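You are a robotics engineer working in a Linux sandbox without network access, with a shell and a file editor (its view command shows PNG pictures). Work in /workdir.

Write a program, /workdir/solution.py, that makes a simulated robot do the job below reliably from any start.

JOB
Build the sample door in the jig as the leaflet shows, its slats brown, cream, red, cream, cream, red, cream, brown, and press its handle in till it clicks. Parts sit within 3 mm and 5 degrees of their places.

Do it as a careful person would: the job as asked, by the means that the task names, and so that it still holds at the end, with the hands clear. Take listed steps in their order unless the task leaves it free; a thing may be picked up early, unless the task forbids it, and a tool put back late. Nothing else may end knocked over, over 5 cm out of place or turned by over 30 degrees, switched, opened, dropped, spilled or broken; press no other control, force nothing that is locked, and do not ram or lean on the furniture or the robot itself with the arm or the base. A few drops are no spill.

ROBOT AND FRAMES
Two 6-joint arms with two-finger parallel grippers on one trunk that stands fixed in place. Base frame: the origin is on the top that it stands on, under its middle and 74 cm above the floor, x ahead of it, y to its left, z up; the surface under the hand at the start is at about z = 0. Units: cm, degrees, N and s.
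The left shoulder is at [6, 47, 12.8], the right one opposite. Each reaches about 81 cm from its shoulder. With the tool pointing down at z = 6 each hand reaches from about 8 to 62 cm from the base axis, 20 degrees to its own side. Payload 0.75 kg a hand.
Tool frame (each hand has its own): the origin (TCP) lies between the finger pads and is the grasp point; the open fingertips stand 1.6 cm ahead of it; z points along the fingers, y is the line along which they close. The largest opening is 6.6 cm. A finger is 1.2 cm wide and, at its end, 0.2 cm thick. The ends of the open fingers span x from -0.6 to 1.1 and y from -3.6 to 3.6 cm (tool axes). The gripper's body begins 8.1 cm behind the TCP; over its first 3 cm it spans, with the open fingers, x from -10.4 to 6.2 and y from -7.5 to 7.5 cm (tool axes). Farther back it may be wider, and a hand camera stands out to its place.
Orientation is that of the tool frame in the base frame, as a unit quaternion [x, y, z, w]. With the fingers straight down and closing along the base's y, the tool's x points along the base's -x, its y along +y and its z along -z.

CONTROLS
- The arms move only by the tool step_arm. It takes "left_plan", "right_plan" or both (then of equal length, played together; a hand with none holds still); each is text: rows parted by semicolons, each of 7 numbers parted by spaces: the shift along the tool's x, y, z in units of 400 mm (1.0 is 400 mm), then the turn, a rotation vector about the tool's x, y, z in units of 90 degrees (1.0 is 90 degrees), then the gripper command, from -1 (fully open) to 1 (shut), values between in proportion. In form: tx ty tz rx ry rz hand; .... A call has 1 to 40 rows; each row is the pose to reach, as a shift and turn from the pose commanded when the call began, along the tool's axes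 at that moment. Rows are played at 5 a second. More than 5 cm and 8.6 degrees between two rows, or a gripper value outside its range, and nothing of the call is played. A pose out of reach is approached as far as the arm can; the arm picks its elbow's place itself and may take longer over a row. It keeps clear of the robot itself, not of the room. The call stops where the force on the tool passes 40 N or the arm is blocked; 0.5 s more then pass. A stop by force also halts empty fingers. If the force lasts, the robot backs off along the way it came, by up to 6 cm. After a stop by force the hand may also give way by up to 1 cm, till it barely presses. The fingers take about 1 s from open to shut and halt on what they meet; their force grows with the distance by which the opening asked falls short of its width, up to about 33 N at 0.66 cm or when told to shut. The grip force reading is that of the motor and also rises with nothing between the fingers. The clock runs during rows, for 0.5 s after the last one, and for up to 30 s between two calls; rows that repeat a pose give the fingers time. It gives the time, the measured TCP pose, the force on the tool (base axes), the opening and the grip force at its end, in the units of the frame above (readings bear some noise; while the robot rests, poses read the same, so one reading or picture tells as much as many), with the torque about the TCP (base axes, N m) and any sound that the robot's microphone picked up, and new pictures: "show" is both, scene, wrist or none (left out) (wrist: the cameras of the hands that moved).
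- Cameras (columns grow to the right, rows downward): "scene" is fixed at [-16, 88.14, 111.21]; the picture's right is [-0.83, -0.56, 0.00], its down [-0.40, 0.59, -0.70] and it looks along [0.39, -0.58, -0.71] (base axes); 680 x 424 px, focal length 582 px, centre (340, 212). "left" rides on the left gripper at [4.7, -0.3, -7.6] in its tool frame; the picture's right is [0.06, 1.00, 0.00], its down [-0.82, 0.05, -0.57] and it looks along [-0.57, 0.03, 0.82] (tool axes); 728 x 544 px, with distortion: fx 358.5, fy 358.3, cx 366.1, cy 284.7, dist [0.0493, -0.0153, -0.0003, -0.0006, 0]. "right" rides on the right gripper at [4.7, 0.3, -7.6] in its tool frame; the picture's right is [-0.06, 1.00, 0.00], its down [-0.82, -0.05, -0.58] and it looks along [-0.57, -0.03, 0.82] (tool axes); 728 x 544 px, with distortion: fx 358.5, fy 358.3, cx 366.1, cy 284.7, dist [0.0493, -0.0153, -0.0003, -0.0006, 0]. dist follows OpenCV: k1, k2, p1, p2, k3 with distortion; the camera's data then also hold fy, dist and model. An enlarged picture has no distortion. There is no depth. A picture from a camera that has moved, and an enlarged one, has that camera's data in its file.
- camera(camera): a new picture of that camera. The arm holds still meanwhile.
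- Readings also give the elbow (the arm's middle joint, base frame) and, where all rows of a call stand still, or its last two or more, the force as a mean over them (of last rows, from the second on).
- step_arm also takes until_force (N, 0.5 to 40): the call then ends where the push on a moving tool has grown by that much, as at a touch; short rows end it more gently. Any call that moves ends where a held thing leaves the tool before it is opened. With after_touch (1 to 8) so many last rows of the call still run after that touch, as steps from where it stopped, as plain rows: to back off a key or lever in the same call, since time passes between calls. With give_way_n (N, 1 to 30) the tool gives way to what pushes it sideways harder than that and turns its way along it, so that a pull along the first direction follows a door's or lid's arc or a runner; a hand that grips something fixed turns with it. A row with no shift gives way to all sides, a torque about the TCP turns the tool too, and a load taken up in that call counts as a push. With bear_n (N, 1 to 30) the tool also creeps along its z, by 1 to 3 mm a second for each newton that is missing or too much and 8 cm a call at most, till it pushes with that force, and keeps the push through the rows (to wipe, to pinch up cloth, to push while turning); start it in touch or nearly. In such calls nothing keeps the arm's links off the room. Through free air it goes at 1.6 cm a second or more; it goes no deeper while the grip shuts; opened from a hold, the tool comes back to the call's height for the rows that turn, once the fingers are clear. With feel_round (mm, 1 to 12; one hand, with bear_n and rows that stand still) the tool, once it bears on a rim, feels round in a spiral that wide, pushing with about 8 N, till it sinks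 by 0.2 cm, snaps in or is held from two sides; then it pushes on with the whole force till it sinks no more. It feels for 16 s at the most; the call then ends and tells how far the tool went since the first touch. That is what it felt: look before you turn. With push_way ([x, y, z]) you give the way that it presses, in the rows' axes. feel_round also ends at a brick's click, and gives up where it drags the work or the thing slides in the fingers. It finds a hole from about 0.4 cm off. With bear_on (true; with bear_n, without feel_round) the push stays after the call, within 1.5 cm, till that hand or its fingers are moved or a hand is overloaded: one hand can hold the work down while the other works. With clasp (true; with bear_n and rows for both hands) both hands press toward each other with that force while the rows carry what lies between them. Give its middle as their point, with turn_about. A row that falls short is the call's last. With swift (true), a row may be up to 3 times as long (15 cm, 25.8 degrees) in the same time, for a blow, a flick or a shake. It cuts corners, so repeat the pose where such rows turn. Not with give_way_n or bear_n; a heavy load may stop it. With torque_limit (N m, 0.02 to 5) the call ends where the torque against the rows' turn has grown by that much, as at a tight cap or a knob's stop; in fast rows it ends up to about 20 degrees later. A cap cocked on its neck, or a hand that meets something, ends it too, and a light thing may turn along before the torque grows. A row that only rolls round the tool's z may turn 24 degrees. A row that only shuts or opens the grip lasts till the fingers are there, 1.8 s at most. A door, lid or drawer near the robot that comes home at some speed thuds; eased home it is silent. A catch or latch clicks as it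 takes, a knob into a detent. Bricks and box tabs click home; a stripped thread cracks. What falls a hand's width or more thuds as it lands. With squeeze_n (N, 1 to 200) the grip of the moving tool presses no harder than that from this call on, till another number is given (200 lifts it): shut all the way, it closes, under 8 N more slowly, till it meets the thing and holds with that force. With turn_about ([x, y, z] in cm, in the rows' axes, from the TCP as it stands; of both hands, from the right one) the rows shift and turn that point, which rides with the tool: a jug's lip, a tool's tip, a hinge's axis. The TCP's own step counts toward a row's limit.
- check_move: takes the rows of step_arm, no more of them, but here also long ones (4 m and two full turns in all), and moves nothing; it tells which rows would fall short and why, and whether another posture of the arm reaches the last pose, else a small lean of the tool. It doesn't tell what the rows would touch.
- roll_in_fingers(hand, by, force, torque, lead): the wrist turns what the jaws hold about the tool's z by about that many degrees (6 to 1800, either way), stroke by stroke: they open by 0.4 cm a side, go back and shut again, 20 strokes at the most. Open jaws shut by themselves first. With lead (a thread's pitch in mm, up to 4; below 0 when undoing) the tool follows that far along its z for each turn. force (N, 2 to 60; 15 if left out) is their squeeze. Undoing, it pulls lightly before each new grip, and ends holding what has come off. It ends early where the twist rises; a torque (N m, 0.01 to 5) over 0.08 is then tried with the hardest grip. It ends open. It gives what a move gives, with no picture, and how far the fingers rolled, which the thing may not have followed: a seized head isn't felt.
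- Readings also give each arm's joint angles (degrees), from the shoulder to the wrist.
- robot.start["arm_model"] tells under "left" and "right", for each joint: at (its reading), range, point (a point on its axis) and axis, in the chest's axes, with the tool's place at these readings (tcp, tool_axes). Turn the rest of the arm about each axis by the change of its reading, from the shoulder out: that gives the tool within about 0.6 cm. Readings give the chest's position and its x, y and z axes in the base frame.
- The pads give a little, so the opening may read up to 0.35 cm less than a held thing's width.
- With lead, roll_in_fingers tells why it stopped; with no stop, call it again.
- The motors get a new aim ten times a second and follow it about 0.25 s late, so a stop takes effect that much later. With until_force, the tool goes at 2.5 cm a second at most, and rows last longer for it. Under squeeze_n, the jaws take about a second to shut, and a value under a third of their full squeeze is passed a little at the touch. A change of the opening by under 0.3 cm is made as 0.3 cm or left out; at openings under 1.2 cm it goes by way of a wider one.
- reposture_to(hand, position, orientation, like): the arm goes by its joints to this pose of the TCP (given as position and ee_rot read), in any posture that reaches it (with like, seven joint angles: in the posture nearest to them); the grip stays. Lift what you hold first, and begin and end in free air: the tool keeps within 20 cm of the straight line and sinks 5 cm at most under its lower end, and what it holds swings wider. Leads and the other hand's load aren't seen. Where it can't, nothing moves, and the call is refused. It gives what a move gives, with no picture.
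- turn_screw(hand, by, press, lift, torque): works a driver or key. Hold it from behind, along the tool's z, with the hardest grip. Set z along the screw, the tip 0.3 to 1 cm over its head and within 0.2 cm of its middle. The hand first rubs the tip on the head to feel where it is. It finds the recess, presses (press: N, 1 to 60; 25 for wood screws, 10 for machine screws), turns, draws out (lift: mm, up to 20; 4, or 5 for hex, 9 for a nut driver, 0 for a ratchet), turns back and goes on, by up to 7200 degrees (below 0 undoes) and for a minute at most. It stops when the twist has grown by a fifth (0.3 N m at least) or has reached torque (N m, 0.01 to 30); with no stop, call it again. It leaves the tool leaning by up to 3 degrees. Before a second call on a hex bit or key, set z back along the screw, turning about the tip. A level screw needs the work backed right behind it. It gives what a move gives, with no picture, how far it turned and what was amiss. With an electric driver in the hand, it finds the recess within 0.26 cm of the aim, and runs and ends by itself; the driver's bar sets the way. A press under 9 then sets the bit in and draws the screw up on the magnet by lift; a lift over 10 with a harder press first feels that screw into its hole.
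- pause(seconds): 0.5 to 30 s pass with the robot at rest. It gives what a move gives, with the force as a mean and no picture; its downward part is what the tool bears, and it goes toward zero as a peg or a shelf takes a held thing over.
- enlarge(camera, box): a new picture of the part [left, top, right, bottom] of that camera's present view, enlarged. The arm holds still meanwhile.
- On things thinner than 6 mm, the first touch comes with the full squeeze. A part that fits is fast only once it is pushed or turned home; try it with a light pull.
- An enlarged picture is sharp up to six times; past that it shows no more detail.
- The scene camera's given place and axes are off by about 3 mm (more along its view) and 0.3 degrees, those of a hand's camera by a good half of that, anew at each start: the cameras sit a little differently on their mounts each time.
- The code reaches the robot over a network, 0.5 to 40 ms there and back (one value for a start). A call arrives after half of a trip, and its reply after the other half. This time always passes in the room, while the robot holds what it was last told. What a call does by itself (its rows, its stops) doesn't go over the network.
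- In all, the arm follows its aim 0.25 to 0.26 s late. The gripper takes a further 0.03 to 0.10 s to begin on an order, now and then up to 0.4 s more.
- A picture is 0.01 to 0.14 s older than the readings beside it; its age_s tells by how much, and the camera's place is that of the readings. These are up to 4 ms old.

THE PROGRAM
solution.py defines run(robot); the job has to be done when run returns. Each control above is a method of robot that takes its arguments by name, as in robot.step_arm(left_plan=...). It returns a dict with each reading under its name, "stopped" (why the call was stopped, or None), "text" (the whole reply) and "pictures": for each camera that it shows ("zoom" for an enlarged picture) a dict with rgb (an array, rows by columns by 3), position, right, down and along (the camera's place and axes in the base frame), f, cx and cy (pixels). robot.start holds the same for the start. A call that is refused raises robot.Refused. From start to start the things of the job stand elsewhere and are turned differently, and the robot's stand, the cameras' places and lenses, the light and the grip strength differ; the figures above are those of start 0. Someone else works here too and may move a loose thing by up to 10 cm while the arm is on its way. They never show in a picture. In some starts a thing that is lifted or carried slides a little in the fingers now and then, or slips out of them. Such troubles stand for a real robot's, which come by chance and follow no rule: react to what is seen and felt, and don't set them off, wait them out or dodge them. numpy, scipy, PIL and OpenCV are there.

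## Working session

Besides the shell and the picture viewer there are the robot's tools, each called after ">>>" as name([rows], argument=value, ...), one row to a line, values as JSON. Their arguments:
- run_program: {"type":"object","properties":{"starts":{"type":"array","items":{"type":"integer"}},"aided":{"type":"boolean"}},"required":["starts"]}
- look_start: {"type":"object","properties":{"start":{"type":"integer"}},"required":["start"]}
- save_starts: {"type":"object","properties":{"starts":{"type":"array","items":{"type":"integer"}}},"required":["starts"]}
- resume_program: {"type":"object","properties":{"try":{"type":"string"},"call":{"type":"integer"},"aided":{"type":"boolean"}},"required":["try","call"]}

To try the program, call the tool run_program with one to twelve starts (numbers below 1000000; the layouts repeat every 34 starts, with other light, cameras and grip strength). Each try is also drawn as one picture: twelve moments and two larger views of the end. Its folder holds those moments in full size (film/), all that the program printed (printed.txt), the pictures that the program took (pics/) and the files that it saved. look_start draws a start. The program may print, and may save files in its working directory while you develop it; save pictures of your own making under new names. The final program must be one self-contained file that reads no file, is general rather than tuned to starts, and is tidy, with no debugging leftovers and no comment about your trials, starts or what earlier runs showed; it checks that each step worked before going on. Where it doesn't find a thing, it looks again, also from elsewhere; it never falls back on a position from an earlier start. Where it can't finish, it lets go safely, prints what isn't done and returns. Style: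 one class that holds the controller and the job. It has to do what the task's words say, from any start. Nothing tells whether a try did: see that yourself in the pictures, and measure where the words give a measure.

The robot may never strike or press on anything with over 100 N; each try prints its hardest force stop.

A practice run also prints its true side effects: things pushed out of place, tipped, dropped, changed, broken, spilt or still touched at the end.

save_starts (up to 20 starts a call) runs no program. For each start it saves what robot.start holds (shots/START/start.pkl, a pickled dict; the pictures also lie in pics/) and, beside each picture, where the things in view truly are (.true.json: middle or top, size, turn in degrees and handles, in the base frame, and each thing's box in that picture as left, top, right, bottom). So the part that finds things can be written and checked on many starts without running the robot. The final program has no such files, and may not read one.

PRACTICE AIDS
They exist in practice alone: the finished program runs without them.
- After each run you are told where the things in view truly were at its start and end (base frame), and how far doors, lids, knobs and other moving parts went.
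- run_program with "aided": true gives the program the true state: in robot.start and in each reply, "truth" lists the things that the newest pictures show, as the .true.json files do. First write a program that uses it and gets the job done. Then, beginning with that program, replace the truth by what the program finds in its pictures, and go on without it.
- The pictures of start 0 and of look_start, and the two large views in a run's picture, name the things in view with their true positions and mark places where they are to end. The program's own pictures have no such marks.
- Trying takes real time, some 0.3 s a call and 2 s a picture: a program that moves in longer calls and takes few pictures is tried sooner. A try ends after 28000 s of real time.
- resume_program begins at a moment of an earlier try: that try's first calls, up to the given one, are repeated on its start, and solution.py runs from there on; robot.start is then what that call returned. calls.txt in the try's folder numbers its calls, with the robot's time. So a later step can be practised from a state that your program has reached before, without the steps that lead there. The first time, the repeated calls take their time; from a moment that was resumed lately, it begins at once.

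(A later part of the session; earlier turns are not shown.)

```bash
cd /workdir; cat src/e_grasp.py
```

```text
    # ------------------------------------------------------------ choosing grasps

    def seat_route(self, part, place):
        """Poses that the part passes on its way down to where it is let go, from where it hovers."""
        rise = {"stile": 7.5, "handle": 3.0}.get(part.kind, DOOR_TOP + 2 + part.shape.half[2] - place[2, 3])
        rest = 0 if part.kind in ("stile", "handle") else 1.2
        return shift(0, 0, np.linspace(rise, rest, 2 + int((rise - rest) / 0.7))) @ place

    def retreat(self, part, tools):
        """Two poses by which the hand leaves a seated part; from a bar it goes square to the door, which keeps it level."""
        if part.kind in ("stile", "handle"):
            return [tools @ shift(0, 0, -3), tools @ shift(0, 0, -8)]
        normal = self.jig.pose[:3, 1]
        free = shift(*np.multiply.outer(normal, -3.5 * np.sign(tools[..., :3, 2] @ normal))) @ tools
        return [free, shift(0, 0, 1.8) @ free @ shift(0, 0, -4.5)]

    def seatings(self, hand, part, place, grasps):
        """For the grasps with which this hand can seat the part: cost, grasp and the place as the part is then turned."""
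        poses, margins, found = np.array([grasp.pose for grasp in grasps]), np.array([grasp.margin for grasp in grasps]), []
        for flip in part.shape.flips:
            route = self.seat_route(part, place @ flip)
            tools = route[:, None] @ poses
            joints = self.solve(hand, tools)
            room = slack(joints).min(0)
            local = (inverse(self.jig.pose) @ tools[0])[:, :3]
            fits = ((room > 3 + 3 * margins) & (abs(np.diff(joints, axis=0)).max((0, 2)) < 7 - margins)
                    & (local[:, 2, 2] < 0.35 - 0.1 * margins))
            if part.kind not in ("stile", "handle"):
                fits &= abs(local[:, 2, 1]) > 0.9
            for k in np.nonzero(fits)[0]:
                grasp = grasps[k]
                off = abs((route[-1] @ grasp.pose)[2, 3] - 11) / 2.5 if part.kind == "stile" else abs(grasp.spot) / 1.5
                found.append(Record(cost=off + abs(grasp.lean) / 40 + 20 / room[k], hand=hand, grasp=grasp,
                                    place=place @ flip, route=route, joints=joints[:, k]))
        return sorted(found, key=lambda seating: seating.cost)

    def rows_clear(self, part, seating):
        """Checks a seating against the room; the lowest bars are let go where the hand would come too near the bench."""
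        hand, grasp, margin = seating.hand, seating.grasp, 0.3 * seating.grasp.margin
        meter = self.gap_meter(hand, self.room([part]), grasp.width)
        clear = meter(seating.joints) > 0.1 + margin / 2
        if clear[0]:
            leaving = self.solve(hand, np.array(self.retreat(part, seating.route @ grasp.pose)))
            clear &= self.gap_meter(hand, self.room([part] + self.built), grasp.width)(seating.joints) > 0.6 + margin
        count = np.argmin(np.r_[clear, False])
        while count and (meter(leaving[:, count - 1]).min() < 0.35 + margin or slack(leaving[:, count - 1]).min() < 5 * margin - 1):
            count -= 1
        if count == 0:
            return False
        height = seating.route[count - 1, 2, 3]
        fall = height - seating.route[-1, 2, 3]
        seating.route, seating.joints, seating.cost = seating.route[:count], seating.joints[:count], seating.cost + fall / 1.5
        balanced = abs(grasp.spot) < (0.7 if part.kind == "rail" else 1.6)
        return fall < 0.1 or (part.kind not in ("stile", "handle") and height < 13 and balanced)

    def good_seatings(self, hand, part, place, grasps, count=12):
        options = (seating for seating in self.seatings(hand, part, place, grasps) if self.rows_clear(part, seating))
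        return sorted(itertools.islice(options, count), key=lambda seating: seating.cost) if grasps else []

    def pickings(self, hand, part, twists=TWISTS[0], pairs=None):
        """The grasps with which this hand can take the part from the bench, best first.

        With a twist, the hand leans across the part or stands askew to it, and the part turns to suit the closing fingers.
        """
        roll = np.degrees(np.arctan2(-part.pose[2, 1], part.pose[2, 2]))
        upper = round(roll / 90) % 4
        options = [(grasp, *twist) for grasp in grasps_for(part.kind) if grasp.side == upper for twist in twists]
        if not options:
            return []
        (grasps, rolls, skews), pairs = map(np.array, zip(*options)), pairs or self.room([part])[1:]
        axes = grasps[0].middle @ shift([grasp.spot for grasp in grasps], 0, 0)
        twisted = axes @ turn("x", roll) @ turn("z", skews) @ turn("x", rolls - 90 * upper) @ inverse(axes)
        rises = shift(0, 0, 0.5 * (grasps[0].width + 1.1) * abs(np.sin(np.radians(rolls))))
        tools = rises @ part.pose @ twisted @ np.array([grasp.pose for grasp in grasps])
        back = np.array([0, 1.5, 4, 9])[:, None]
        joints = self.solve(hand, np.concatenate([tools @ shift(0, 0, -back), [shift(0, 0, 7) @ tools]]))
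        room, found, body = slack(joints).min(0), [], part.shape.spheres
        meter, packed = cache(lambda opening: self.gap_meter(hand, pairs, opening)), solids(pairs)
        high = (carry(tools, HAND_CORNERS)[..., 2].min(1) > 1.2) & (carry(tools, corners(finger_boxes(0)[0]))[..., 2].min(1) > -0.15)
        for k in np.nonzero(high & (room > 3) & (abs(np.diff(joints[:4], axis=0)).max((0, 2)) < 30))[0]:
            grasp = grasps[k]
            if skews[k] and gap_to(packed, carry(between(part.pose, part.pose @ twisted[k], (0.5, 1)), body[:, :3]), body[:, 3]).min() < 0:
                continue
            openings = [OPEN] if skews[k] else grasp.width + np.array([1.1] if rolls[k] else [1.1, grasp.spare])
            gap, opening = max(((min(meter(opening)(joints[:, k]).min(), 0.8), opening) for opening in openings),
                               key=lambda option: option[0] + 0.2 * option[1])
            if gap > 0.1:
                cost = (abs(grasp.lean) / 25 + (abs(rolls[k]) + abs(skews[k])) / 8 + 15 / room[k] + 0.5 / gap
                        + length((joints[3, k] - PARKED[hand]) * JOINT_WEIGHT) / 150
                        + sum(5 / (1 + (length(step_of(inverse(failed) @ tools[k]) / (1, 1, 1, 8, 8, 8)) / 3) ** 2)
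                              for failed in self.failed_grasps))
                found.append(Record(cost=cost, hand=hand, grasp=grasp, opening=opening, joints=joints[:, k],
                                    tool=tools[k], twisted=twisted[k], rise=rises[k]))
        return sorted(found, key=lambda picking: picking.cost)

    def hands_fit(self, first, second):
        """Whether two grasps leave room for each other as the second closes in and the first draws back."""
        spheres = np.vstack([ARM_SPHERES[2], finger_spheres(second.width + second.spare)])
        packed = solids([(first.pose, np.concatenate([HAND_BOXES, finger_boxes(first.width + 0.6 * first.spare)]))])
        poses = np.concatenate([second.pose @ shift(0, 0, -np.array([0, 2, 4.])),
                                first.pose @ shift(0, 0, np.array([2, 4.])) @ inverse(first.pose) @ second.pose])
        return gap_to(packed, carry(poses, spheres[:, :3]), spheres[:, 3]).min()

    def meeting(self, giver, part, first, second, onward):
        """Where in the air the part can pass between two grasps: the joints of both arms, the taker's drawn back."""
        taker, count = OTHER[giver], 6000
        poses = shift(*self.random.uniform((12, -28, 10), (42, 28, 32), (count, 3)).T)
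        poses[:, :3, :3] = Rotation.random(count, random_state=self.random).as_matrix()
        back = shift(0, 0, -np.array([0, 3.5, 7]))[:, None]
        give, take = self.solve(giver, poses @ first.pose @ back), self.solve(taker, poses @ second.pose @ back)
        room = np.minimum(slack(give).min(0), slack(take).min(0))
        smooth = np.maximum(abs(give[0] - give[2]), abs(take[0] - take[2])).max(1) < 35
        cost = (length((give[0] - self.joints(giver)) * JOINT_WEIGHT) + length((take[0] - onward) * JOINT_WEIGHT)
                + 300 / np.maximum(room, 1) + 2 * poses[:, 2, 3])
        held = Record(grasp=inverse(first.pose), shape=part.shape)
        giver_gaps = self.gap_meter(giver, self.room([part]), first.width + 0.6 * first.spare, held)
        taker_gaps = self.gap_meter(taker, self.room([part]), second.width + second.spare)
        chosen = np.nonzero((room > 6) & smooth)[0]
        for k in chosen[np.argsort(cost[chosen])][:150]:
            if giver_gaps(give[:, k]).min() > 3 and taker_gaps(take[:, k]).min() > 3:
                links = self.arm_boxes(giver, give[0, k])[:2]
                if self.gap_meter(taker, links)(take[:, k]).min() > 3:
                    return Record(give=give[0, k], take=take[2, k], pose=poses[k])
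        return None

    def plan_handover(self, giver, part, first, place):
        """The other hand's grasp and the meeting for the best of its seatings that can be reached, or None."""
        taker = OTHER[giver]
        seatings = (seating for seating in self.seatings(taker, part, place, grasps_for(part.kind))
                    if self.hands_fit(first, seating.grasp) > 0.6 + 0.3 * first.margin and self.rows_clear(part, seating))
        for seating in sorted(itertools.islice(seatings, 10), key=lambda seating: seating.cost):
            meeting = self.meeting(giver, part, first, seating.grasp, seating.joints[0])
            if meeting:
                return seating.grasp, meeting
        return None

    def plan_relay(self, giver, part, first, place):
        """As plan_handover, where the other hand is only to hold the part while the giver takes a new grasp."""
        onward = self.good_seatings(giver, part, place, grasps_for(part.kind))
        grasps = (grasp for grasp in sorted(grasps_for(part.kind), key=lambda grasp: abs(grasp.lean) + 5 * abs(grasp.spot))
                  if self.hands_fit(first, grasp) > 0.9 and any(self.hands_fit(grasp, s.grasp) > 1.2 for s in onward))
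        for grasp in itertools.islice(grasps, 8):
            meeting = self.meeting(giver, part, first, grasp, PARKED[OTHER[giver]])
            if meeting:
                return grasp, meeting
        return None

    def plan_pick(self, part, place, twists):
        """The best grasp for taking the part: one that can seat it, or one from which the other hand can take it."""
        options = []
        for hand in HANDS:
            pickings = self.pickings(hand, part, twists)
            if not pickings:
                continue
            for seating in self.good_seatings(hand, part, place, [picking.grasp for picking in pickings], 8):
                picking = next(picking for picking in pickings if picking.grasp is seating.grasp)
                options.append((picking.cost + seating.cost, picking, True))
            onward = self.good_seatings(OTHER[hand], part, place, grasps_for(part.kind), 40)
            for picking in pickings[:60]:
                seating = next((s for s in onward if self.hands_fit(picking.grasp, s.grasp) > 0.9), None)
                if seating:
                    options.append((picking.cost + seating.cost + 3 + abs(picking.grasp.spot) / 4, picking, False))
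        for _, picking, direct in sorted(options, key=lambda option: option[0])[:12]:
            if direct or self.plan_handover(picking.hand, part, picking.grasp, place):
                return picking
        return None

    def any_picking(self, part, pairs=None, choices=TWISTS):
        """The best grasp for only moving a part, or None."""
        for twists in choices:
            pickings = [picking for hand in HANDS for picking in self.pickings(hand, part, twists, pairs)]
            if pickings:
                return min(pickings, key=lambda picking: picking.cost + abs(picking.grasp.spot) / 3)
        return None

    def touching(self, part, point, offsets):
        """How shut fingertips best get to a point of a part and through these offsets, the last of which is only an aim.

        This gives the hand, the tool's pose at the point and the joints on the way, or None.
        """
        across, along, twist = np.array(list(itertools.product(range(-80, 81, 10), range(-60, 61, 10), range(0, 360, 90)))).T
        tools = (self.door_axes(point) @ turn("x", across) @ turn("y", along) @ turn("x", 180) @ turn("z", twist)
                 @ shift(-0.6, 0, -1.6))
        options = []
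        for hand in HANDS:
            joints = self.solve(hand, shift(*np.transpose(offsets))[:, None] @ tools)
            room = slack(joints).min(0)
            cost = abs(across) / 12 + abs(along) / 25 + 40 / np.maximum(room, 1) + (twist % 180 == 0)
            chosen = np.nonzero((room > 5) & (abs(np.diff(joints, axis=0)).max((0, 2)) < 20))[0]
            gaps = self.gap_meter(hand, self.room([part]), 0)
            options += itertools.islice(((cost[k], hand, tools[k], joints[:-1, k]) for k in chosen[np.argsort(cost[chosen])]
                                         if gaps(joints[:-1, k]).min() > 0.4), 1)
        return min(options)[1:] if options else None
```

```bash
cd /workdir; cat src/f_take.py
```

```text
    # ------------------------------------------------------------ taking a part

    def holder(self):
        return next((hand for hand in HANDS if self.arms[hand].held), None)

    def holds(self, hand, grasp):
        return -0.27 < self.width(hand) - grasp.width < 0.1

    def forget(self, part, spot, spread):
        """Gives a part up as lost, to be looked for around this spot first."""
        self.loose = [other for other in self.loose if other is not part]
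        self.unseen = 0.04 + np.exp(-0.5 * (length(BENCH[..., :2] - spot[:2]) / spread) ** 2)
        self.disturbed, self.surveyed = True, False

    def mistrust(self, part):
        """Has a part looked at afresh before it is tried again."""
        part.inspected, part.rank = False, 0.8
        if part.examined:
            self.forget(part, part.pose[:3, 3], 9)

    def sight_loose(self, hand, part, leeway):
        """Looks at a part on the bench and puts it where this arm finds it. False if it isn't there."""
        view = self.take_picture(hand, carry(part.pose, corners(part.shape.bounds + [[-2], [2]])))
        others, fits = [other for other in self.things() if other is not part], []
        for tilt in (0.2, 4.0):
            free, seen = self.camera_freedom(view), Record(shape=part.shape, pose=part.pose)
            lying = freedom([seen], shift(*part.pose[:3, 3]), [leeway, leeway, 0.1 * tilt, tilt, tilt, 6 * leeway])
            fit_edges([view], [seen], others, [free, lying])
            pose = self.camera_pose(hand, view.read) @ inverse(view.pose) @ seen.pose
            fits.append((seen.found * (seen.shown >= 12) - 0.03 * tilt, tilt, pose))
            if fits[-1][0] > 0.85:
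                break
        found, _, pose = max(fits)
        if found > 0.55:
            part.pose, view.pose = pose, self.camera_pose(hand, view.read)
            if self.tell_rail(part, [view]):
                self.surveyed = False
                raise Setback("a rail isn't as it seemed from afar")
        return found > 0.55

    def pick(self, part, picking):
        hand, grasp, arm = picking.hand, picking.grasp, self.arms[picking.hand]
        arm.opening = OPEN
        self.failed_grasps.append(picking.tool)
        self.go(hand, picking.joints[3], picking.joints)
        for back, leeway in ((2.5, 0.6), (0, 0.15)):
            if not self.sight_loose(hand, part, leeway):
                self.forget(part, part.pose[:3, 3], 9)
                raise Setback(f"the {part.kind} isn't where it was")
            tool, arm.opening = picking.rise @ part.pose @ picking.twisted @ grasp.pose, picking.opening
            if self.gap_meter(hand, self.room([part])[1:], picking.opening)(self.solve(hand, tool)) < -0.1:
                raise Setback(f"the fingers have no room at the {part.kind}")
            aim = tool @ shift(0, 0, -back)
            went = self.glide(hand, [aim @ shift(0, 0, -2), aim], 1.5 if back else 0.7)
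            if not went or (self.settle(hand, aim, 0.13, 4 if back else 2) > 0.55 and not back):
                self.mistrust(part)
                raise Setback(f"the {hand} hand doesn't get to the {part.kind}")
        self.grip(hand, 0)
        if not self.holds(hand, grasp):
            self.grip(hand, picking.opening)
            self.forget(part, part.pose[:3, 3], 9)
            raise Setback(f"the {hand} hand has missed the {part.kind}")
        self.loose, self.failed_grasps = [other for other in self.loose if other is not part], self.failed_grasps[:-1]
        self.note_hold(hand, part, grasp, part.pose @ picking.twisted)
        self.glide(hand, [shift(0, 0, 1.5) @ tool, shift(0, 0, 7) @ tool], 1.2)
        self.check_hold(hand)

    def drag(self, part):
        """Draws a part to where it can be grasped, with shut fingers laid over its far edge; False if there is no such way."""
        pairs, body, up = self.room([part])[1:], part.shape.spheres, np.array([0, 0, 1.0])
        top = part.pose[:3, 3] + up * (abs(part.pose[2, 1:3]) @ part.shape.half[1:])
        for far, heading in itertools.product((6, 10), self.random.permutation(np.arange(0, 360, 20))):
            ahead = turn("z", heading)[:3, 0]
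            way = np.outer(np.linspace(0, far, 6), ahead)
            poses = shift(*way.T) @ part.pose
            gaps = gap_to(solids(pairs), carry(poses, body[:, :3]), body[:, 3])
            sooner = Record(kind=part.kind, shape=part.shape, pose=poses[-2])
            if gaps[1:].min() > min(gaps[0] - 0.05, 0.3) and self.any_picking(sooner, pairs, TWISTS[:1]):
                edge = top - ahead * (0.5 + (part.shape.half / (abs(ahead @ part.pose[:3, :3]) + 1e-6)).min())
                touch = self.touching(part, edge, [3.5 * up, *way, way[-1] + 3.5 * up])
                if touch:
                    break
        else:
            return False
        hand, tool, joints = touch
        self.arms[hand].opening = OPEN
        self.go(hand, joints[0], joints)
        if self.sight_loose(hand, part, 0.6):
            tool = shift(*(part.pose - poses[0])[:3, 3]) @ tool
            self.poise(hand, tool)
            tools = shift(*(way - 0.8 * up).T) @ tool
            if self.glide(hand, tools[:1], 0.4):
                self.glide(hand, tools[1:], 0.5)
            self.glide(hand, [shift(*3.5 * up) @ self.tool(hand)], 0.8)
        self.forget(part, poses[-1, :3, 3], 7)
        return True

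    def poise(self, hand, tool):
        """Shuts the fingers and brings them to rest just over this pose."""
        self.grip(hand, 0)
        self.glide(hand, [shift(0, 0, 0.8) @ tool], 0.8)
        self.settle(hand, shift(0, 0, 0.8) @ tool)

    def note_hold(self, hand, part, hold, pose):
        """Notes that a hand has shut on a part that was at this pose; the pads bring it square and into their middle.

        part.in_hand is how it lies in the hand; part.grasp also takes in what the arm's model is off by just now.
        """
        off = step_of(inverse(self.tool(hand)) @ pose @ hold.pose)
        part.grasp = part.in_hand = pose_of(off * (1, 0, 1, 0, 1, 0)) @ inverse(hold.pose)
        part.hold, self.arms[hand].held = hold, part

    def check_hold(self, hand):
        part = self.arms[hand].held
        if self.width(hand) < part.hold.width - 0.45:
            raise Setback(f"the {part.kind} has slipped out of the {hand} hand")

    def take(self, kind, stuff, place):
        """Picks up a part of this kind and stuff or, where the fingers can't get at one, a part that is in their way."""
        def matches():
            return sorted((part for part in self.loose if (part.kind, part.stuff) == (kind, stuff)), key=lambda p: -p.rank)

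        if not self.search_bench(matches, 16):
            for part in self.surplus():
                self.mistrust(part)
            raise Setback(f"no {stuff} {kind} is to be seen")
        for twists, part in itertools.product(TWISTS[:3], matches()):
            if not part.inspected and (kind == "stile" or part.rank < 1.1):
                return self.inspect(part)
            picking = self.plan_pick(part, place, twists)
            if picking:
                return self.pick(part, picking)
        for part in matches():
            near = sorted(self.loose, key=lambda other: length(other.pose[:3, 3] - part.pose[:3, 3]))
            for other in near[:5]:
                picking = self.any_picking(part, self.room([part, other])[1:]) and self.any_picking(other)
                if picking:
                    return self.pick(other, picking)
        if any(map(self.drag, matches())):
            return None
        for part in matches():
            self.mistrust(part)
        raise Setback(f"there is no grasp for the {stuff} {kind}")

    def make_room(self):
        """Picks up a part that lies in the door's way or that the door would put out of reach; False if there is none."""
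        door = (self.jig.pose, DOOR_HULL)
        pairs = self.room(self.loose)[1:] + [door]
        for part in self.loose:
            in_the_way = gap_to(solids([door]), carry(part.pose, part.shape.spheres[:, :3]), np.zeros(1)) < 0.3
            if in_the_way or (part.kind != "stile" and not self.any_picking(part, pairs, TWISTS[:1])):
                if not part.inspected and part.rank < 1.1:
                    self.inspect(part)
                    return True
                picking = self.any_picking(part)
                if picking:
                    self.pick(part, picking)
                    return True
        return False

    def sight_held(self, hand, leeway, view=None, bodies=(), freedoms=()):
        """Fits the part in this hand in the hand's own view, and with other bodies in a view from the other hand.

        The part may have slid or pivoted between the pads. This gives its pose, or None if it isn't made out.
        """
        self.check_hold(hand)
        part, own = self.arms[hand].held, self.take_picture(hand)
        tool = self.camera_pose(hand, own.read) @ inverse(self.mount(hand))
        pads, views = shift(0.6, 0, 0.8), [own] if view is None else [own, view]
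        others = [other for other in self.things() if not among(other, bodies)]
        starts, fits = [body.pose for body in bodies], []
        slips = [(2, 0), (-2, 0), (4, 0), (-4, 0)] + [(0, side * pivot) for pivot in (12, 24, 36, 48) for side in (1, -1)]
        for number, (slide, pivot) in enumerate([(0, 0), (0, 0)] + slips):
            seen = Record(shape=part.shape, pose=tool @ pads @ turn("y", pivot) @ inverse(pads) @ part.in_hand @ shift(slide, 0, 0))
            for body, pose in zip(bodies, starts):
                body.pose = pose
            spread = np.r_[0.4, 0, 0.3, 0, 4, 0] * (1.8 if number else leeway) + (0, 0.05, 0, 1.2, 0, 0.6)
            cameras = [self.camera_freedom(own, [seen])] + [self.camera_freedom(other) for other in views[1:]]
            fit_edges(views, [seen, *bodies], others, [freedom([seen], tool @ pads, spread), *cameras, *freedoms])
            merit = (seen.found * seen.shown + 1) / (seen.shown + 2) - 0.04 * min(number, 2.5)
            fits.append(Record(merit=merit, pose=seen.pose, poses=[thing.pose for thing in (*views, *bodies)]))
            if max(fit.merit for fit in fits) > (0.8 if number else 0.85):
                break
        best = max(fits, key=lambda fit: fit.merit)
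        made_out = best.merit > (0.72 if view is None else 0.64)
        for thing, pose in zip((*views, *bodies), best.poses) if made_out else zip(bodies, starts):
            thing.pose = pose
        if not made_out:
            return None
        part.in_hand = self.mount(hand) @ inverse(own.pose) @ best.pose
        part.grasp = part.in_hand if view is None else inverse(tool) @ best.pose
        return best.pose

    def hand_over(self, giver, grasp, meeting):
        taker, part = OTHER[giver], self.arms[giver].held
        planned = part.in_hand
        self.go(giver, meeting.give)
        self.sight_held(giver, 1.0)
        far, angle = apart(planned, part.in_hand)
        if far > 1 or angle > 8:
            return
        self.arms[taker].opening = OPEN
        self.go(taker, meeting.take)
        for back, leeway in ((3.0, 1.0), (0, 0.4)):
            view = self.take_picture(taker)
            pose = self.sight_held(giver, leeway, view)
            if pose is None:
                raise Setback(f"the {part.kind} isn't made out in the {giver} hand")
            pose = self.camera_pose(taker, view.read) @ inverse(view.pose) @ pose
            if self.hands_fit(self.true_grasp(part), grasp) < 0.25:
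                raise Setback(f"the {part.kind} has slid too far to be handed over like this")
            aim, self.arms[taker].opening = pose @ grasp.pose @ shift(0, 0, -back), grasp.width + grasp.spare
            if not self.glide(taker, [aim @ shift(0, 0, -1.5), aim], 1.2):
                raise Setback(f"the {taker} hand was stopped at the {part.kind}")
        if self.settle(taker, aim, 0.18, 8) > 0.45:
            raise Setback(f"the {taker} hand doesn't get to the {part.kind}")
        self.check_hold(giver)
        self.grip(taker, 0)
        if not self.holds(taker, grasp):
            self.grip(taker, grasp.width + grasp.spare)
            raise Setback(f"the {taker} hand has missed the {part.kind}")
        opening, self.arms[giver].held = part.hold.width + 0.6 * part.hold.spare, None
        self.note_hold(taker, part, grasp, pose)
        self.grip(giver, opening)
        self.glide(giver, [self.tool(giver) @ shift(0, 0, -7)])
        self.arms[giver].opening = OPEN

    def true_grasp(self, part):
        """The grasp as the part now lies in the hand; its spot is where the fingertips reach farthest over the part."""
        pose, axes = inverse(part.in_hand), part.hold.middle @ turn("x", 90 * part.hold.side)
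        tips = carry(inverse(axes) @ pose, [(0.1, 0, 1.6), (1.1, 0, 1.6)])
        spot = np.interp(tips[0, 2] - tips[1, 2], (-0.2, 0.2), tips[:, 0])
        return Record(**{**vars(part.hold), "pose": pose, "spot": spot, "margin": 0})

    def put_down(self, hand):
        """Lays the held part on a free spot of the bench, well within reach and away from the jig."""
        arm, count = self.arms[hand], 4000
        part = arm.held
        height = 0.67 if part.kind == "handle" and part.hold.side % 2 else part.shape.half[2 - part.hold.side % 2]
        x, y, heading = self.random.uniform((14, -44, 0), (48, 44, 360), (count, 3)).T
        poses = shift(x, y, height + 0.1) @ turn("z", heading) @ turn("x", -90 * part.hold.side)
        joints = self.solve(hand, shift(0, 0, np.array([0, 7]))[:, None] @ poses @ inverse(part.in_hand))
        chosen = np.nonzero(slack(joints).min(0) > 6)[0][:800]
        if not len(chosen):
            raise Setback(f"the {part.kind} can't be laid down as it is held")
        gaps = self.gap_meter(hand, self.room()[1:], part.hold.width + 2, part)(joints[0, chosen])
        from_jig = gap_to(solids([(self.jig.pose, JIG_HULL)]), poses[chosen, None, :3, 3], np.zeros(1), 14)
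        reach = length(poses[chosen, :2, 3] - shoulder_of(hand)[:2, 3])
        merit = 2 * np.minimum(gaps, 3) + from_jig / 4 - abs(reach - 36) / 10 + self.random.uniform(0, 1, len(chosen))
        if gaps[merit.argmax()] < 0.5:
            raise Setback(f"there is no free spot for the {part.kind}")
        best = chosen[merit.argmax()]
        self.go(hand, joints[1, best], joints[:, best])
        self.sight_held(hand, 1.0)
        tool = poses[best] @ inverse(part.in_hand)
        if not self.glide(hand, [tool], 0.8) or self.tool(hand)[2, 3] > tool[2, 3] + 0.6:
            self.glide(hand, [shift(0, 0, 7) @ tool])
            raise Setback(f"something lies where the {part.kind} was to be laid down")
        self.grip(hand, part.hold.width + 0.7 * part.hold.spare)
        part.pose, part.rank, arm.held = shift(0, 0, -0.1) @ poses[best], 1.2, None
        part.inspected = part.examined = True
        self.loose.append(part)
        self.glide(hand, [self.tool(hand) @ shift(0, 0, -7)])
```

```bash
cd /workdir; cat src/a_geometry.py
```

```text
"""Builds the slatted sample door in its jig and presses its handle in.

Lengths are in cm and angles in degrees. A pose is a 4 x 4 matrix; most helpers also take stacks of them.
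A part's own frame lies in its middle, with x along it, y through its thickness and z across its height.
"""
import itertools
from collections import Counter
from contextlib import suppress
from functools import cache
from types import SimpleNamespace as Record

import cv2
import numpy as np
from scipy.linalg import block_diag
from scipy.ndimage import maximum_filter
from scipy.spatial.transform import Rotation


# ---------------------------------------------------------------- geometry

def shift(x, y, z):
    T = np.tile(np.eye(4), np.broadcast(x, y, z).shape + (1, 1))
    T[..., 0, 3], T[..., 1, 3], T[..., 2, 3] = x, y, z
    return T


def turn(axis, angle):
    """A turn about the axis "x", "y" or "z"."""
    i, j = {"x": (1, 2), "y": (2, 0), "z": (0, 1)}[axis]
    angle = np.radians(angle)
    T = np.tile(np.eye(4), angle.shape + (1, 1))
    T[..., i, i] = T[..., j, j] = np.cos(angle)
    T[..., j, i], T[..., i, j] = np.sin(angle), -np.sin(angle)
    return T


def pose_of(step):
    """The pose of six numbers: a shift and a rotation vector."""
    step = np.array(step, float)
    T = shift(step[..., 0], step[..., 1], step[..., 2])
    turns = Rotation.from_rotvec(step[..., 3:].reshape(-1, 3), degrees=True).as_matrix()
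    T[..., :3, :3] = turns.reshape(T[..., :3, :3].shape)
    return T


def step_of(T):
    turns = Rotation.from_matrix(T[..., :3, :3].reshape(-1, 3, 3)).as_rotvec(degrees=True)
    return np.concatenate([T[..., :3, 3], turns.reshape(T[..., :3, 3].shape)], -1)


def frame(position, axes):
    T = shift(*position)
    T[:3, :3] = Rotation.from_matrix(np.column_stack(axes)).as_matrix()
    return T


def inverse(T):
    return np.linalg.inv(T)


def carry(T, points):
    return np.asarray(points, float) @ np.swapaxes(T[..., :3, :3], -1, -2) + T[..., None, :3, 3]


def length(vectors):
    return np.linalg.norm(vectors, axis=-1)


def among(thing, things):
    return any(thing is other for other in things)


def unit(vectors):
    return vectors / np.maximum(length(vectors), 1e-9)[..., None]


def heading_of(vectors):
    return np.degrees(np.arctan2(vectors[..., 1], vectors[..., 0]))


def footing(pose):
    """The level frame on the bench right under a pose."""
    return shift(*pose[:2, 3], 0) @ turn("z", heading_of(pose[:3, 0]))


def apart(A, B):
    """The distance and the angle between two poses."""
    step = step_of(inverse(A) @ B)
    return length(step[..., :3]), length(step[..., 3:])


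def between(A, B, shares):
    return A @ pose_of(np.multiply.outer(shares, step_of(inverse(A) @ B)))


def box(x, y, z):
    """A box as its low and high corner; a single number stands for the span from minus to plus that."""
    return np.array([sorted(s) if np.ndim(s) else (-s, s) for s in (x, y, z)], float).T


def mirrored(boxes, axis):
    boxes = np.array(boxes).reshape(-1, 2, 3)
    return np.concatenate([boxes, np.sort(boxes * (1 - 2 * np.eye(3)["xyz".index(axis)]), axis=1)])


def corners(bounds):
    return np.array(list(itertools.product(*bounds.T)))


def spheres_in(boxes):
    """Spheres (x, y, z, radius) that roughly fill these boxes."""
    spheres = []
    for low, high in boxes:
        radius = (high - low).min() / 2
        spans = [np.linspace(a + radius, b - radius, 1 + int(np.ceil((b - a - 2.2 * radius) / max(1.5 * radius, 0.9))))
                 for a, b in zip(low, high)]
        spheres += [(*centre, 1.15 * radius) for centre in itertools.product(*spans)]
    return np.array(spheres)


def edge_sites(boxes, spacing):
    """Short pieces of the edges of a union of boxes: middle, half span, outward direction and edge number."""
    cuts = [np.unique(np.r_[boxes[:, :, k].ravel().round(4), -1e3, 1e3]) for k in range(3)]
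    cells = np.stack(np.meshgrid(*[(c[1:] + c[:-1]) / 2 for c in cuts], indexing="ij"), -1)[..., None, :]
    filled = ((cells > boxes[:, 0]) & (cells < boxes[:, 1])).all(-1).any(-1)
    sites = []
    for a, b, c in ((0, 1, 2), (1, 2, 0), (2, 0, 1)):
        grid = filled.transpose(a, b, c)
        for j, k in np.ndindex(grid.shape[1] - 1, grid.shape[2] - 1):
            first = 0
            for around, run in itertools.groupby(map(tuple, grid[:, j:j + 2, k:k + 2].reshape(-1, 4))):
                last = first + len(list(run))
                start, span, first = cuts[a][first], cuts[a][last] - cuts[a][first], last
                if sum(around) % 2 == 0 or span < 0.25:
                    continue
                count, edge = int(np.ceil(span / spacing)), len(sites)
                for n in range(count):
                    site = np.zeros((3, 3))
                    site[0, [a, b, c]] = start + span * (n + 0.5) / count, cuts[b][j + 1], cuts[c][k + 1]
                    site[1, a] = 0.36 * span / count
                    site[2, [b, c]] = np.array(around) @ [(1, 1), (1, -1), (-1, 1), (-1, -1)]
                    site[0] -= site[2] * BEVEL * (sum(around) == 1)
                    sites.append((*site.ravel(), edge, sum(around)))
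    sites = np.array(sites)
    return Record(middle=sites[:, :3], half=sites[:, 3:6], out=sites[:, 6:9], edge=sites[:, 9].astype(int),
                  convex=sites[:, 10] == 1)


def top_spots(boxes, up, count=48):
    """Points spread over what shows of a union of boxes from the side up."""
    low, high, axis = boxes[:, 0].min(0), boxes[:, 1].max(0), np.argmax(np.abs(up))
    spots = low + (high - low) * (np.arange(4 * count)[:, None] * (0.618034, 0.754878, 0.56984) % 1)
    over = np.delete((spots[:, None] > boxes[:, 0] + 0.2) & (spots[:, None] < boxes[:, 1] - 0.2), axis, -1).all(-1)
    spots[:, axis] = up[axis] * np.where(over, (up[axis] * boxes[:, :, axis]).max(1), -np.inf).max(1)
    return spots[over.any(1)][:count]


def shape(*groups, flips="", spacing=1.5, hollow=0.0):
    """A rigid shape made of boxes.

    flips names the axes about which half a turn leaves it as it is; hollow is half the length of a slot in its top.
    """
    boxes = np.concatenate([np.reshape(group, (-1, 2, 3)) for group in groups])
    bounds = np.array([boxes[:, 0].min(0), boxes[:, 1].max(0)])
    tops = {up: top_spots(boxes, up) for up in ((0, 0, 1), (0, 0, -1), (0, 1, 0), (0, -1, 0))}
    return Record(boxes=boxes, bounds=bounds, half=bounds[1], sites=edge_sites(boxes, spacing), hollow=hollow,
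                  spheres=spheres_in([bounds]), tops={up: spots for up, spots in tops.items() if len(spots)},
                  flips=np.array([np.eye(4)] + [turn(axis, 180) for axis in flips]))


def top_of(model, pose):
    return model.tops[max(model.tops, key=lambda up: pose[2, :3] @ up)]


def solids(pairs):
    """Packs pairs of a pose and its boxes for tests on all the boxes at once."""
    pairs = [(T, np.reshape(boxes, (-1, 2, 3))) for T, boxes in pairs]
    boxes = np.concatenate([boxes for _, boxes in pairs])
    poses = np.concatenate([np.tile(T, (len(boxes), 1, 1)) for T, boxes in pairs]) @ shift(*boxes.mean(1).T)
    half = (boxes[:, 1] - boxes[:, 0]) / 2
    return Record(into=inverse(poses)[:, :3].astype(np.float32), half=half.astype(np.float32),
                  middle=poses[:, :3, 3], reach=np.einsum("mij,mj->mi", abs(poses[:, :3, :3]), half))


def into_solids(packed, points, chosen=slice(None)):
    """The points in the frame of each box, as (axis, box, point)."""
    into = packed.into[chosen].transpose(1, 0, 2)
    return into[..., :3] @ points.T.astype(np.float32) + into[..., 3:]


def gap_to(packed, centres, radii, limit=6.0):
    """For each row of spheres, its least distance from the boxes, up to the limit."""
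    points, pad = centres.reshape(-1, 3), radii.max() + limit
    near = ((packed.middle + packed.reach > points.min(0) - pad)
            & (packed.middle - packed.reach < points.max(0) + pad)).all(1)
    beyond = np.maximum(abs(into_solids(packed, points, near)) - packed.half[near].T[..., None], 0)
    gaps = np.sqrt((beyond * beyond).sum(0).min(0, initial=1e4)).reshape(centres.shape[:-1]) - radii
    return np.minimum(gaps.min(-1), limit)


def hidden(packed, points, eye):
    """Which points have a box between them and the eye."""
    start, end = into_solids(packed, points), into_solids(packed, eye[None])
    way = np.where(abs(end - start) < 1e-6, 1e-6, end - start)
    middle, span = -start / way, packed.half.T[..., None] / abs(way)
    enter, leave = (middle - span).max(0), (middle + span).min(0)
    return ((leave > np.maximum(enter, 0)) & (enter < 1) & (leave < 1)).any(0)


# ---------------------------------------------------------------- the job

BEVEL = 0.015
SHAPES = {
    "slat": shape(box(7.44, 0.65, 0.8), box(8.25, 0.3, 0.8), flips="xyz"),
    "rail": shape(box(7.46, 0.95, 1.5), box(8.25, 0.3, 1.5), flips="xyz"),
    "slotted rail": shape(box(7.46, 0.95, (-1.5, 0.3)), mirrored(box(7.46, (0.18, 0.95), 1.5), "y"),
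                          mirrored([box((3.03, 7.46), 0.95, 1.5), box((3.03, 8.25), 0.3, 1.5)], "x"),
                          flips="z", hollow=3),
    "stile": shape(box(12, 0.95, (-1.6, 0.72)), mirrored(box(12, (0.35, 0.95), 1.6), "y"), flips="z", hollow=12),
    "handle": shape(box(4.2, 0.57, (0.9, 2.02)), box(4.0, 0.69, (-1.14, -0.87)), box(3.0, 0.15, (-2.05, -1.0)),
                    mirrored(box((2.4, 3.2), 0.1, 1.0), "x"), flips="z", spacing=1.0),
    "stand": shape(mirrored(box(5, (0.25, 1.8), (0, 1.15)), "y"), mirrored(box((3.1, 5), 1.8, (0, 1.15)), "x"), flips="z"),
    "jig": shape(box(15, 4.95, (0, 0.82)), box(7.47, 3, (0, 3)), mirrored(box(13.5, (1.005, 3), (0, 3)), "y"),
                 mirrored([box((10.76, 13.5), 3, (0, 3)), box((10.76, 13), 2.15, (0, 6.85)),
                           *mirrored(box((9.15, 13), (1.005, 2.15), (0, 6.85)), "y")], "x"), spacing=2.0),
    "leaflet": shape(box(21, (0, 0.2), (0, 29.7)), spacing=3.0),
}
# How each thing may lie on the bench; the parts come in the first way and may fall into the others.
RESTS = {
    "slat": [shift(0, 0, 0.8), shift(0, 0, 0.65) @ turn("x", 90)],
    "rail": [shift(0, 0, 1.5), shift(0, 0, 0.95) @ turn("x", 90)],
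    "slotted rail": [shift(0, 0, 1.5), shift(0, 0, 0.95) @ turn("x", 90), shift(0, 0, 1.5) @ turn("x", 180)],
    "stile": [shift(0, 0, 0.95) @ turn("x", 90), shift(0, 0, 1.6), shift(0, 0, 1.6) @ turn("x", 180)],
    "handle": [shift(0, 0, 0.67) @ turn("x", 92)],
    "stand": [np.eye(4)],
    "jig": [np.eye(4)],
    "leaflet": [turn("x", -27)],
}
# How a fallen part may rest on other things: by how much its lower end is raised, and its tilt.
POSTURES = ((0, 0), (0, 6), (0, 13), (0, 22), (1.3, 0), (3, 0), (1.3, 10))
SLATS = ("brown", "cream", "red", "cream", "cream", "red", "cream", "brown")
STEPS = ([("stile", "oak")] * 2 + [("rail", "oak")] + [("slat", stuff) for stuff in SLATS[:4]] + [("rail", "oak")]
         + [("slat", stuff) for stuff in SLATS[4:]] + [("slotted rail", "oak"), ("handle", "brass")])
JIG_HULL = np.concatenate([[box(16.5, 4.95, (0, 0.9)), box(13.5, 3, (0, 3))],
                           mirrored(box((9.15, 13), 2.15, (0, 6.85)), "x")])
POCKET_MIDDLE, POCKET_FLOOR, POCKET_TOP, DECK, DOOR_TOP, HANDLE_RISE = 9.115, 0.82, 6.85, 3.0, 24.82, 1.15
LEDGES = (POCKET_FLOOR, SHAPES["stand"].half[2], DECK)
DOOR_HULL = box(12.2, 2.5, (0, DOOR_TOP + 1.5))
# How a part enters its opening, in the opening's frame: the corner of its foot that goes first, that corner's key
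# poses (along, across, up, pitch, roll), the depth that shows it is in, what a camera must see and what it enlarges.
ENTRIES = {
    "stile": Record(corner=(1.6, 0.95), depth=0.8, sights=corners(box((-2.4, 4.1), 2.5, (-4, 7))),
                    window=box((-2.4, 4.1), 2.5, (-4, 7)),
                    keys=[(-0.45, -0.25, 0.6, 0, 9), (-0.45, -0.25, -0.13, 0, 9), (-0.45, 0.25, -0.18, 0, 9),
                          (-0.45, 0.25, -0.7, 0, 7), (-0.45, 0.1, -1.3, -1, 3), (-0.45, 0, -1.9, -2, 0)]),
    "rail": Record(corner=(8, 0.3), depth=0.5, sights=np.vstack([corners(b) for b in mirrored(box((7, 11), 1.2, 1.5), "x")]),
                   window=box(11, 1.5, (-2, 4)),
                   keys=[(-0.3, -0.25, 0.5, 2.5, 8), (-0.3, -0.25, -0.15, 2.5, 8), (-0.3, 0.45, -0.45, 2.7, 8),
                         (0.2, 0, -0.5, 2.9, 8), (0.2, -0.25, -0.5, 2.7, 8), (0.2, -0.25, -0.5, 1.25, 8),
                         (0.2, 0.45, -0.6, 0.35, 7), (0, 0, -1.2, 0, 0)]),
    "handle": Record(corner=(3, 0.15), depth=0.25, sights=corners(box(4.5, 1, (0, 3))), window=box(7, 1.5, (-2, 5)),
                     keys=[(-0.5, -0.25, 0.5, 7, 12), (-0.5, -0.25, -0.15, 7, 12), (-0.5, 0.4, -0.35, 7, 12),
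                           (-0.5, 0.1, -0.45, 7, 0), (0.35, 0, -0.45, 7, 0), (0.35, 0, -0.55, 0, 0), (-0.05, 0, -0.75, 0, 0)]),
}


# ---------------------------------------------------------------- the robot

HANDS = ("left", "right")
OTHER = {"left": "right", "right": "left"}
SIDE = {"left": 1, "right": -1}
ELBOW, FOREARM, WRIST = (5.955, 0, 30.0), 30.0, 19.98
JOINT_RANGE = np.array([(-172, -100, 24, -170, 8, -170), (172, 68, 172, 170, 122, 170)])
OPEN = 6.6
UPPER_ARM_BOXES = np.array([box(3.5, 3.5, (-3, 27)), box((-3, 9), 3.5, (24, 33.5))])
FOREARM_BOXES = np.array([box(3, 3, (-3, 33))])
HAND_BOXES = np.array([box(1.8, 7.5, (-10.2, -7.5)), box((-3.8, 1.5), 2.2, (-13.5, -8.7)),
                       box((-11.5, -6.7), 2.2, (-13.8, -9.6)), box((-7, -3), 2.2, (-13.8, -11.5)),
                       box((1.7, 6.2), 1.2, (-9.7, -7.3)), box(3.7, 3.7, (-23, -13.5))])
HAND_KNOBS = np.array([(x, side * y, z, radius) for side in (-1, 1) for x, y, z, radius in (
    (0.6, 3.4, 1.4, 0.3), (0, 4.4, -3, 2.4), (0, 6.1, -8.5, 2.1), (5, 0, -8.5, 1.6), (-9.4, 0, -11.7, 2.6), (0, 0, -18, 4))])
BASE_BOXES = np.array([box(10.5, 10.5, (0, 3)), box((-19, 8.5), 4.5, (0, 8)), box(4.5, 8.5, (0, 8)), box(6.5, 6.5, (0, 8)),
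                       box(5, 5, (0, 17))])
FURNITURE = np.concatenate([[box((-30, 6), 6, (0, 6)), box((-40, 4), 4.5, (0, 110))], mirrored(BASE_BOXES + (6, 47, 0), "y")])
TABLE = box(200, 200, (-50, 0))
UNSEEN_BACK = np.array([box((43, 150), 150, (0, 14)), box((50, 150), 150, (0, 28)), box((60, 150), 150, (0, 150))])


def shoulder_of(hand):
    return shift(6, 47 * SIDE[hand], 12.8)


def link_poses(shoulder, joints):
    """The poses of upper arm, forearm and tool."""
    q = np.moveaxis(joints, -1, 0)
    upper = shoulder @ turn("z", q[0]) @ turn("y", q[1])
    fore = upper @ shift(*ELBOW) @ turn("y", q[2]) @ turn("z", q[3])
    return upper, fore, fore @ shift(0, 0, FOREARM) @ turn("y", q[4]) @ turn("z", q[5]) @ shift(0, 0, WRIST)


def joints_for(shoulder, tool):
    """The joint angles for a tool pose, elbow up; a pose beyond reach gives a stretched arm."""
    tool = inverse(shoulder) @ tool
    x, y, z = np.moveaxis(tool[..., :3, 3] - WRIST * tool[..., :3, 2], -1, 0)
    upper, far, lean = length(ELBOW), np.sqrt(x * x + y * y + z * z), np.arctan2(np.hypot(x, y), z)
    at_shoulder = np.arccos(np.clip((upper ** 2 + far ** 2 - FOREARM ** 2) / (2 * upper * far), -1, 1))
    at_wrist = np.arccos(np.clip((FOREARM ** 2 + far ** 2 - upper ** 2) / (2 * FOREARM * far), -1, 1))
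    pan, lift, slope = np.degrees([np.arctan2(y, x), lean - at_shoulder - np.arctan2(ELBOW[0], ELBOW[2]),
                                   lean + at_wrist])
    rest = turn("y", -slope) @ turn("z", -pan) @ tool
    wrist = np.degrees([np.arctan2(rest[..., 1, 2], rest[..., 0, 2]), np.arccos(np.clip(rest[..., 2, 2], -1, 1)),
                        np.arctan2(rest[..., 2, 1], -rest[..., 2, 0])])
    return np.stack([pan, lift, slope - lift, *wrist], -1)


def gap_to_box(points, bounds):
    return length(points - points.clip(*bounds))


def own_gap(joints):
    """How far the hand stays outside the zones that the robot keeps free around that arm's base and upper arm."""
    upper, _, tool = link_poses(shift(0, 0, 12.8), joints)
    knobs = carry(tool, HAND_KNOBS[:, :3])
    turret = np.hypot(np.maximum(length(knobs[..., :2]) - 6.2, 0), np.maximum(knobs[..., 2] - 4.1, 0)) - 6
    rest = np.minimum(gap_to_box(knobs, box((-13.8, 0), 5.2, 5.9)),
                      gap_to_box(carry(inverse(upper), knobs), box(0, 3, (0, 30)))) - 4.1
    return (np.minimum(turret, rest) - HAND_KNOBS[:, 3]).min(-1)


def load_gap(joints, part):
    """How far a held part stays from the arm that carries it."""
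    upper, fore, tool = link_poses(np.eye(4), joints)
    centres, radii = carry(part.grasp, part.shape.spheres[:, :3]), part.shape.spheres[:, 3]
    return (np.minimum(gap_to_box(carry(inverse(upper) @ tool, centres), UPPER_ARM_BOXES[0]),
                       gap_to_box(carry(inverse(fore) @ tool, centres), FOREARM_BOXES[0])) - radii).min(-1)


def slack(joints):
    """How many degrees the nearest joint is from the end of its range, or the arm from folding onto itself."""
    return np.minimum(np.minimum(joints - JOINT_RANGE[0], JOINT_RANGE[1] - joints).min(-1), 3 * own_gap(joints))


def gravity_load(joints):
    """The rough torque of the arm's own weight on each joint, in N m."""
    upper, fore, tool = link_poses(np.eye(4), joints)
    elbow, wrist = fore[..., :3, 3], tool[..., :3, 3] - WRIST * tool[..., :3, 2]
    hand = 9 * (tool @ [-0.8, 0, -10, 1])[..., :3]
    arm = hand + 7 * (elbow + wrist) / 2
    levers = [0 * hand, arm + 8 * elbow / 2, arm - 16 * elbow, hand - 9 * wrist, hand - 9 * wrist, hand - 9 * wrist]
    axes = [upper[..., :3, 1]] * 3 + [fore[..., :3, 2], fore[..., :3, 1], tool[..., :3, 2]]
    return np.stack([(np.cross(lever, [0, 0, -0.01]) * axis).sum(-1) for lever, axis in zip(levers, axes)], -1)


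def finger_boxes(opening):
    """Both tapering fingers and their sliders, as slices."""
    slices = [box((0.1 - 0.424 * b, 1.1 + 0.273 * b), (0, min(0.15 + 0.33 * b, 2)), (1.6 - b, 1.6 - a))
              for a, b in itertools.pairwise((0, 0.7, 1.5, 2.5, 3.6, 5, 7))] + [box(2.2, (0.5, 2.7), (-8, -5.4))]
    return mirrored(np.array(slices) + (0, opening / 2, 0), "y")


def finger_spheres(opening):
    spheres = []
    for back in (0.2, 0.6, 1.2, 2, 3, 4.2, 5.6, 7, 8.5):
        wide = min(back, 6.6)
        radius, low, high = min(0.12 + 0.17 * back, 1.3), 0.1 - 0.424 * wide, 1.1 + 0.273 * wide
        spheres += [(x, side * (opening / 2 + radius), 1.6 - back, radius * (1 + 0.04 * back))
                    for x in np.linspace(low + radius, high - radius, 3) for side in (-1, 1)]
    return np.array(spheres)


ARM_SPHERES = [spheres_in(boxes) + (0, 0, 0, 0.3) for boxes in (UPPER_ARM_BOXES[1:], FOREARM_BOXES, HAND_BOXES)]

HAND_CORNERS = np.concatenate([corners(bounds) for bounds in HAND_BOXES])
# The roll and skew of the hand against a part that it picks up, in the order in which they are tried.
TWISTS = [[(0, 0)], [(-15, 0), (15, 0)], [(-28, 0), (28, 0)], [(0, -20), (0, 20)], [(0, -38), (0, 38)],
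          list(itertools.product((-20, 20), (-35, 35)))]


@cache
def grasps_for(kind):
    """The ways to hold a part, as tool poses in its frame: from which side, at which spot and with what lean.

    Plans made with these keep a margin, since a part never comes to lie in the hand quite as planned.
    """
    grasps, handle = [], kind == "handle"
    half, middle = (np.array([4.2, 0.6, 0.6]), shift(0, 0, 1.45)) if handle else (SHAPES[kind].half, np.eye(4))
    packed, hand = solids([(np.eye(4), SHAPES[kind].bounds)]), ARM_SPHERES[2]
    for side in range(4):
        spots = {"stile": range(-8, 9, 2), "handle": [(-3, 0, 3), (-1, 0, 1), (), (-1, 0, 1)][side]}.get(
            kind, (-5, -4, -3, -1, 0, 1, 3, 4, 5))
        width, depth = 2 * half[1 + side % 2], min(half[2 - side % 2] - 0.22, 0.75)
        for spot, lean, flip in itertools.product(spots, (-45, -35, -25, -12, 0, 12, 25, 35, 45), (0, 180)):
            pose = (middle @ turn("x", 90 * side) @ shift(spot, 0, -depth) @ turn("y", lean)
                    @ shift(-0.5 * np.sign(lean), 0, 0) @ turn("x", 180) @ turn("z", flip) @ shift(-0.6, 0, -1.6))
            if gap_to(packed, carry(pose, hand[:, :3]), hand[:, 3]) > 0.3:
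                grasps.append(Record(pose=pose, middle=middle, side=side, spot=spot, lean=lean, width=width,
                                     spare=1.1 if handle and side % 2 else 2.3, margin=1))
    return grasps
```

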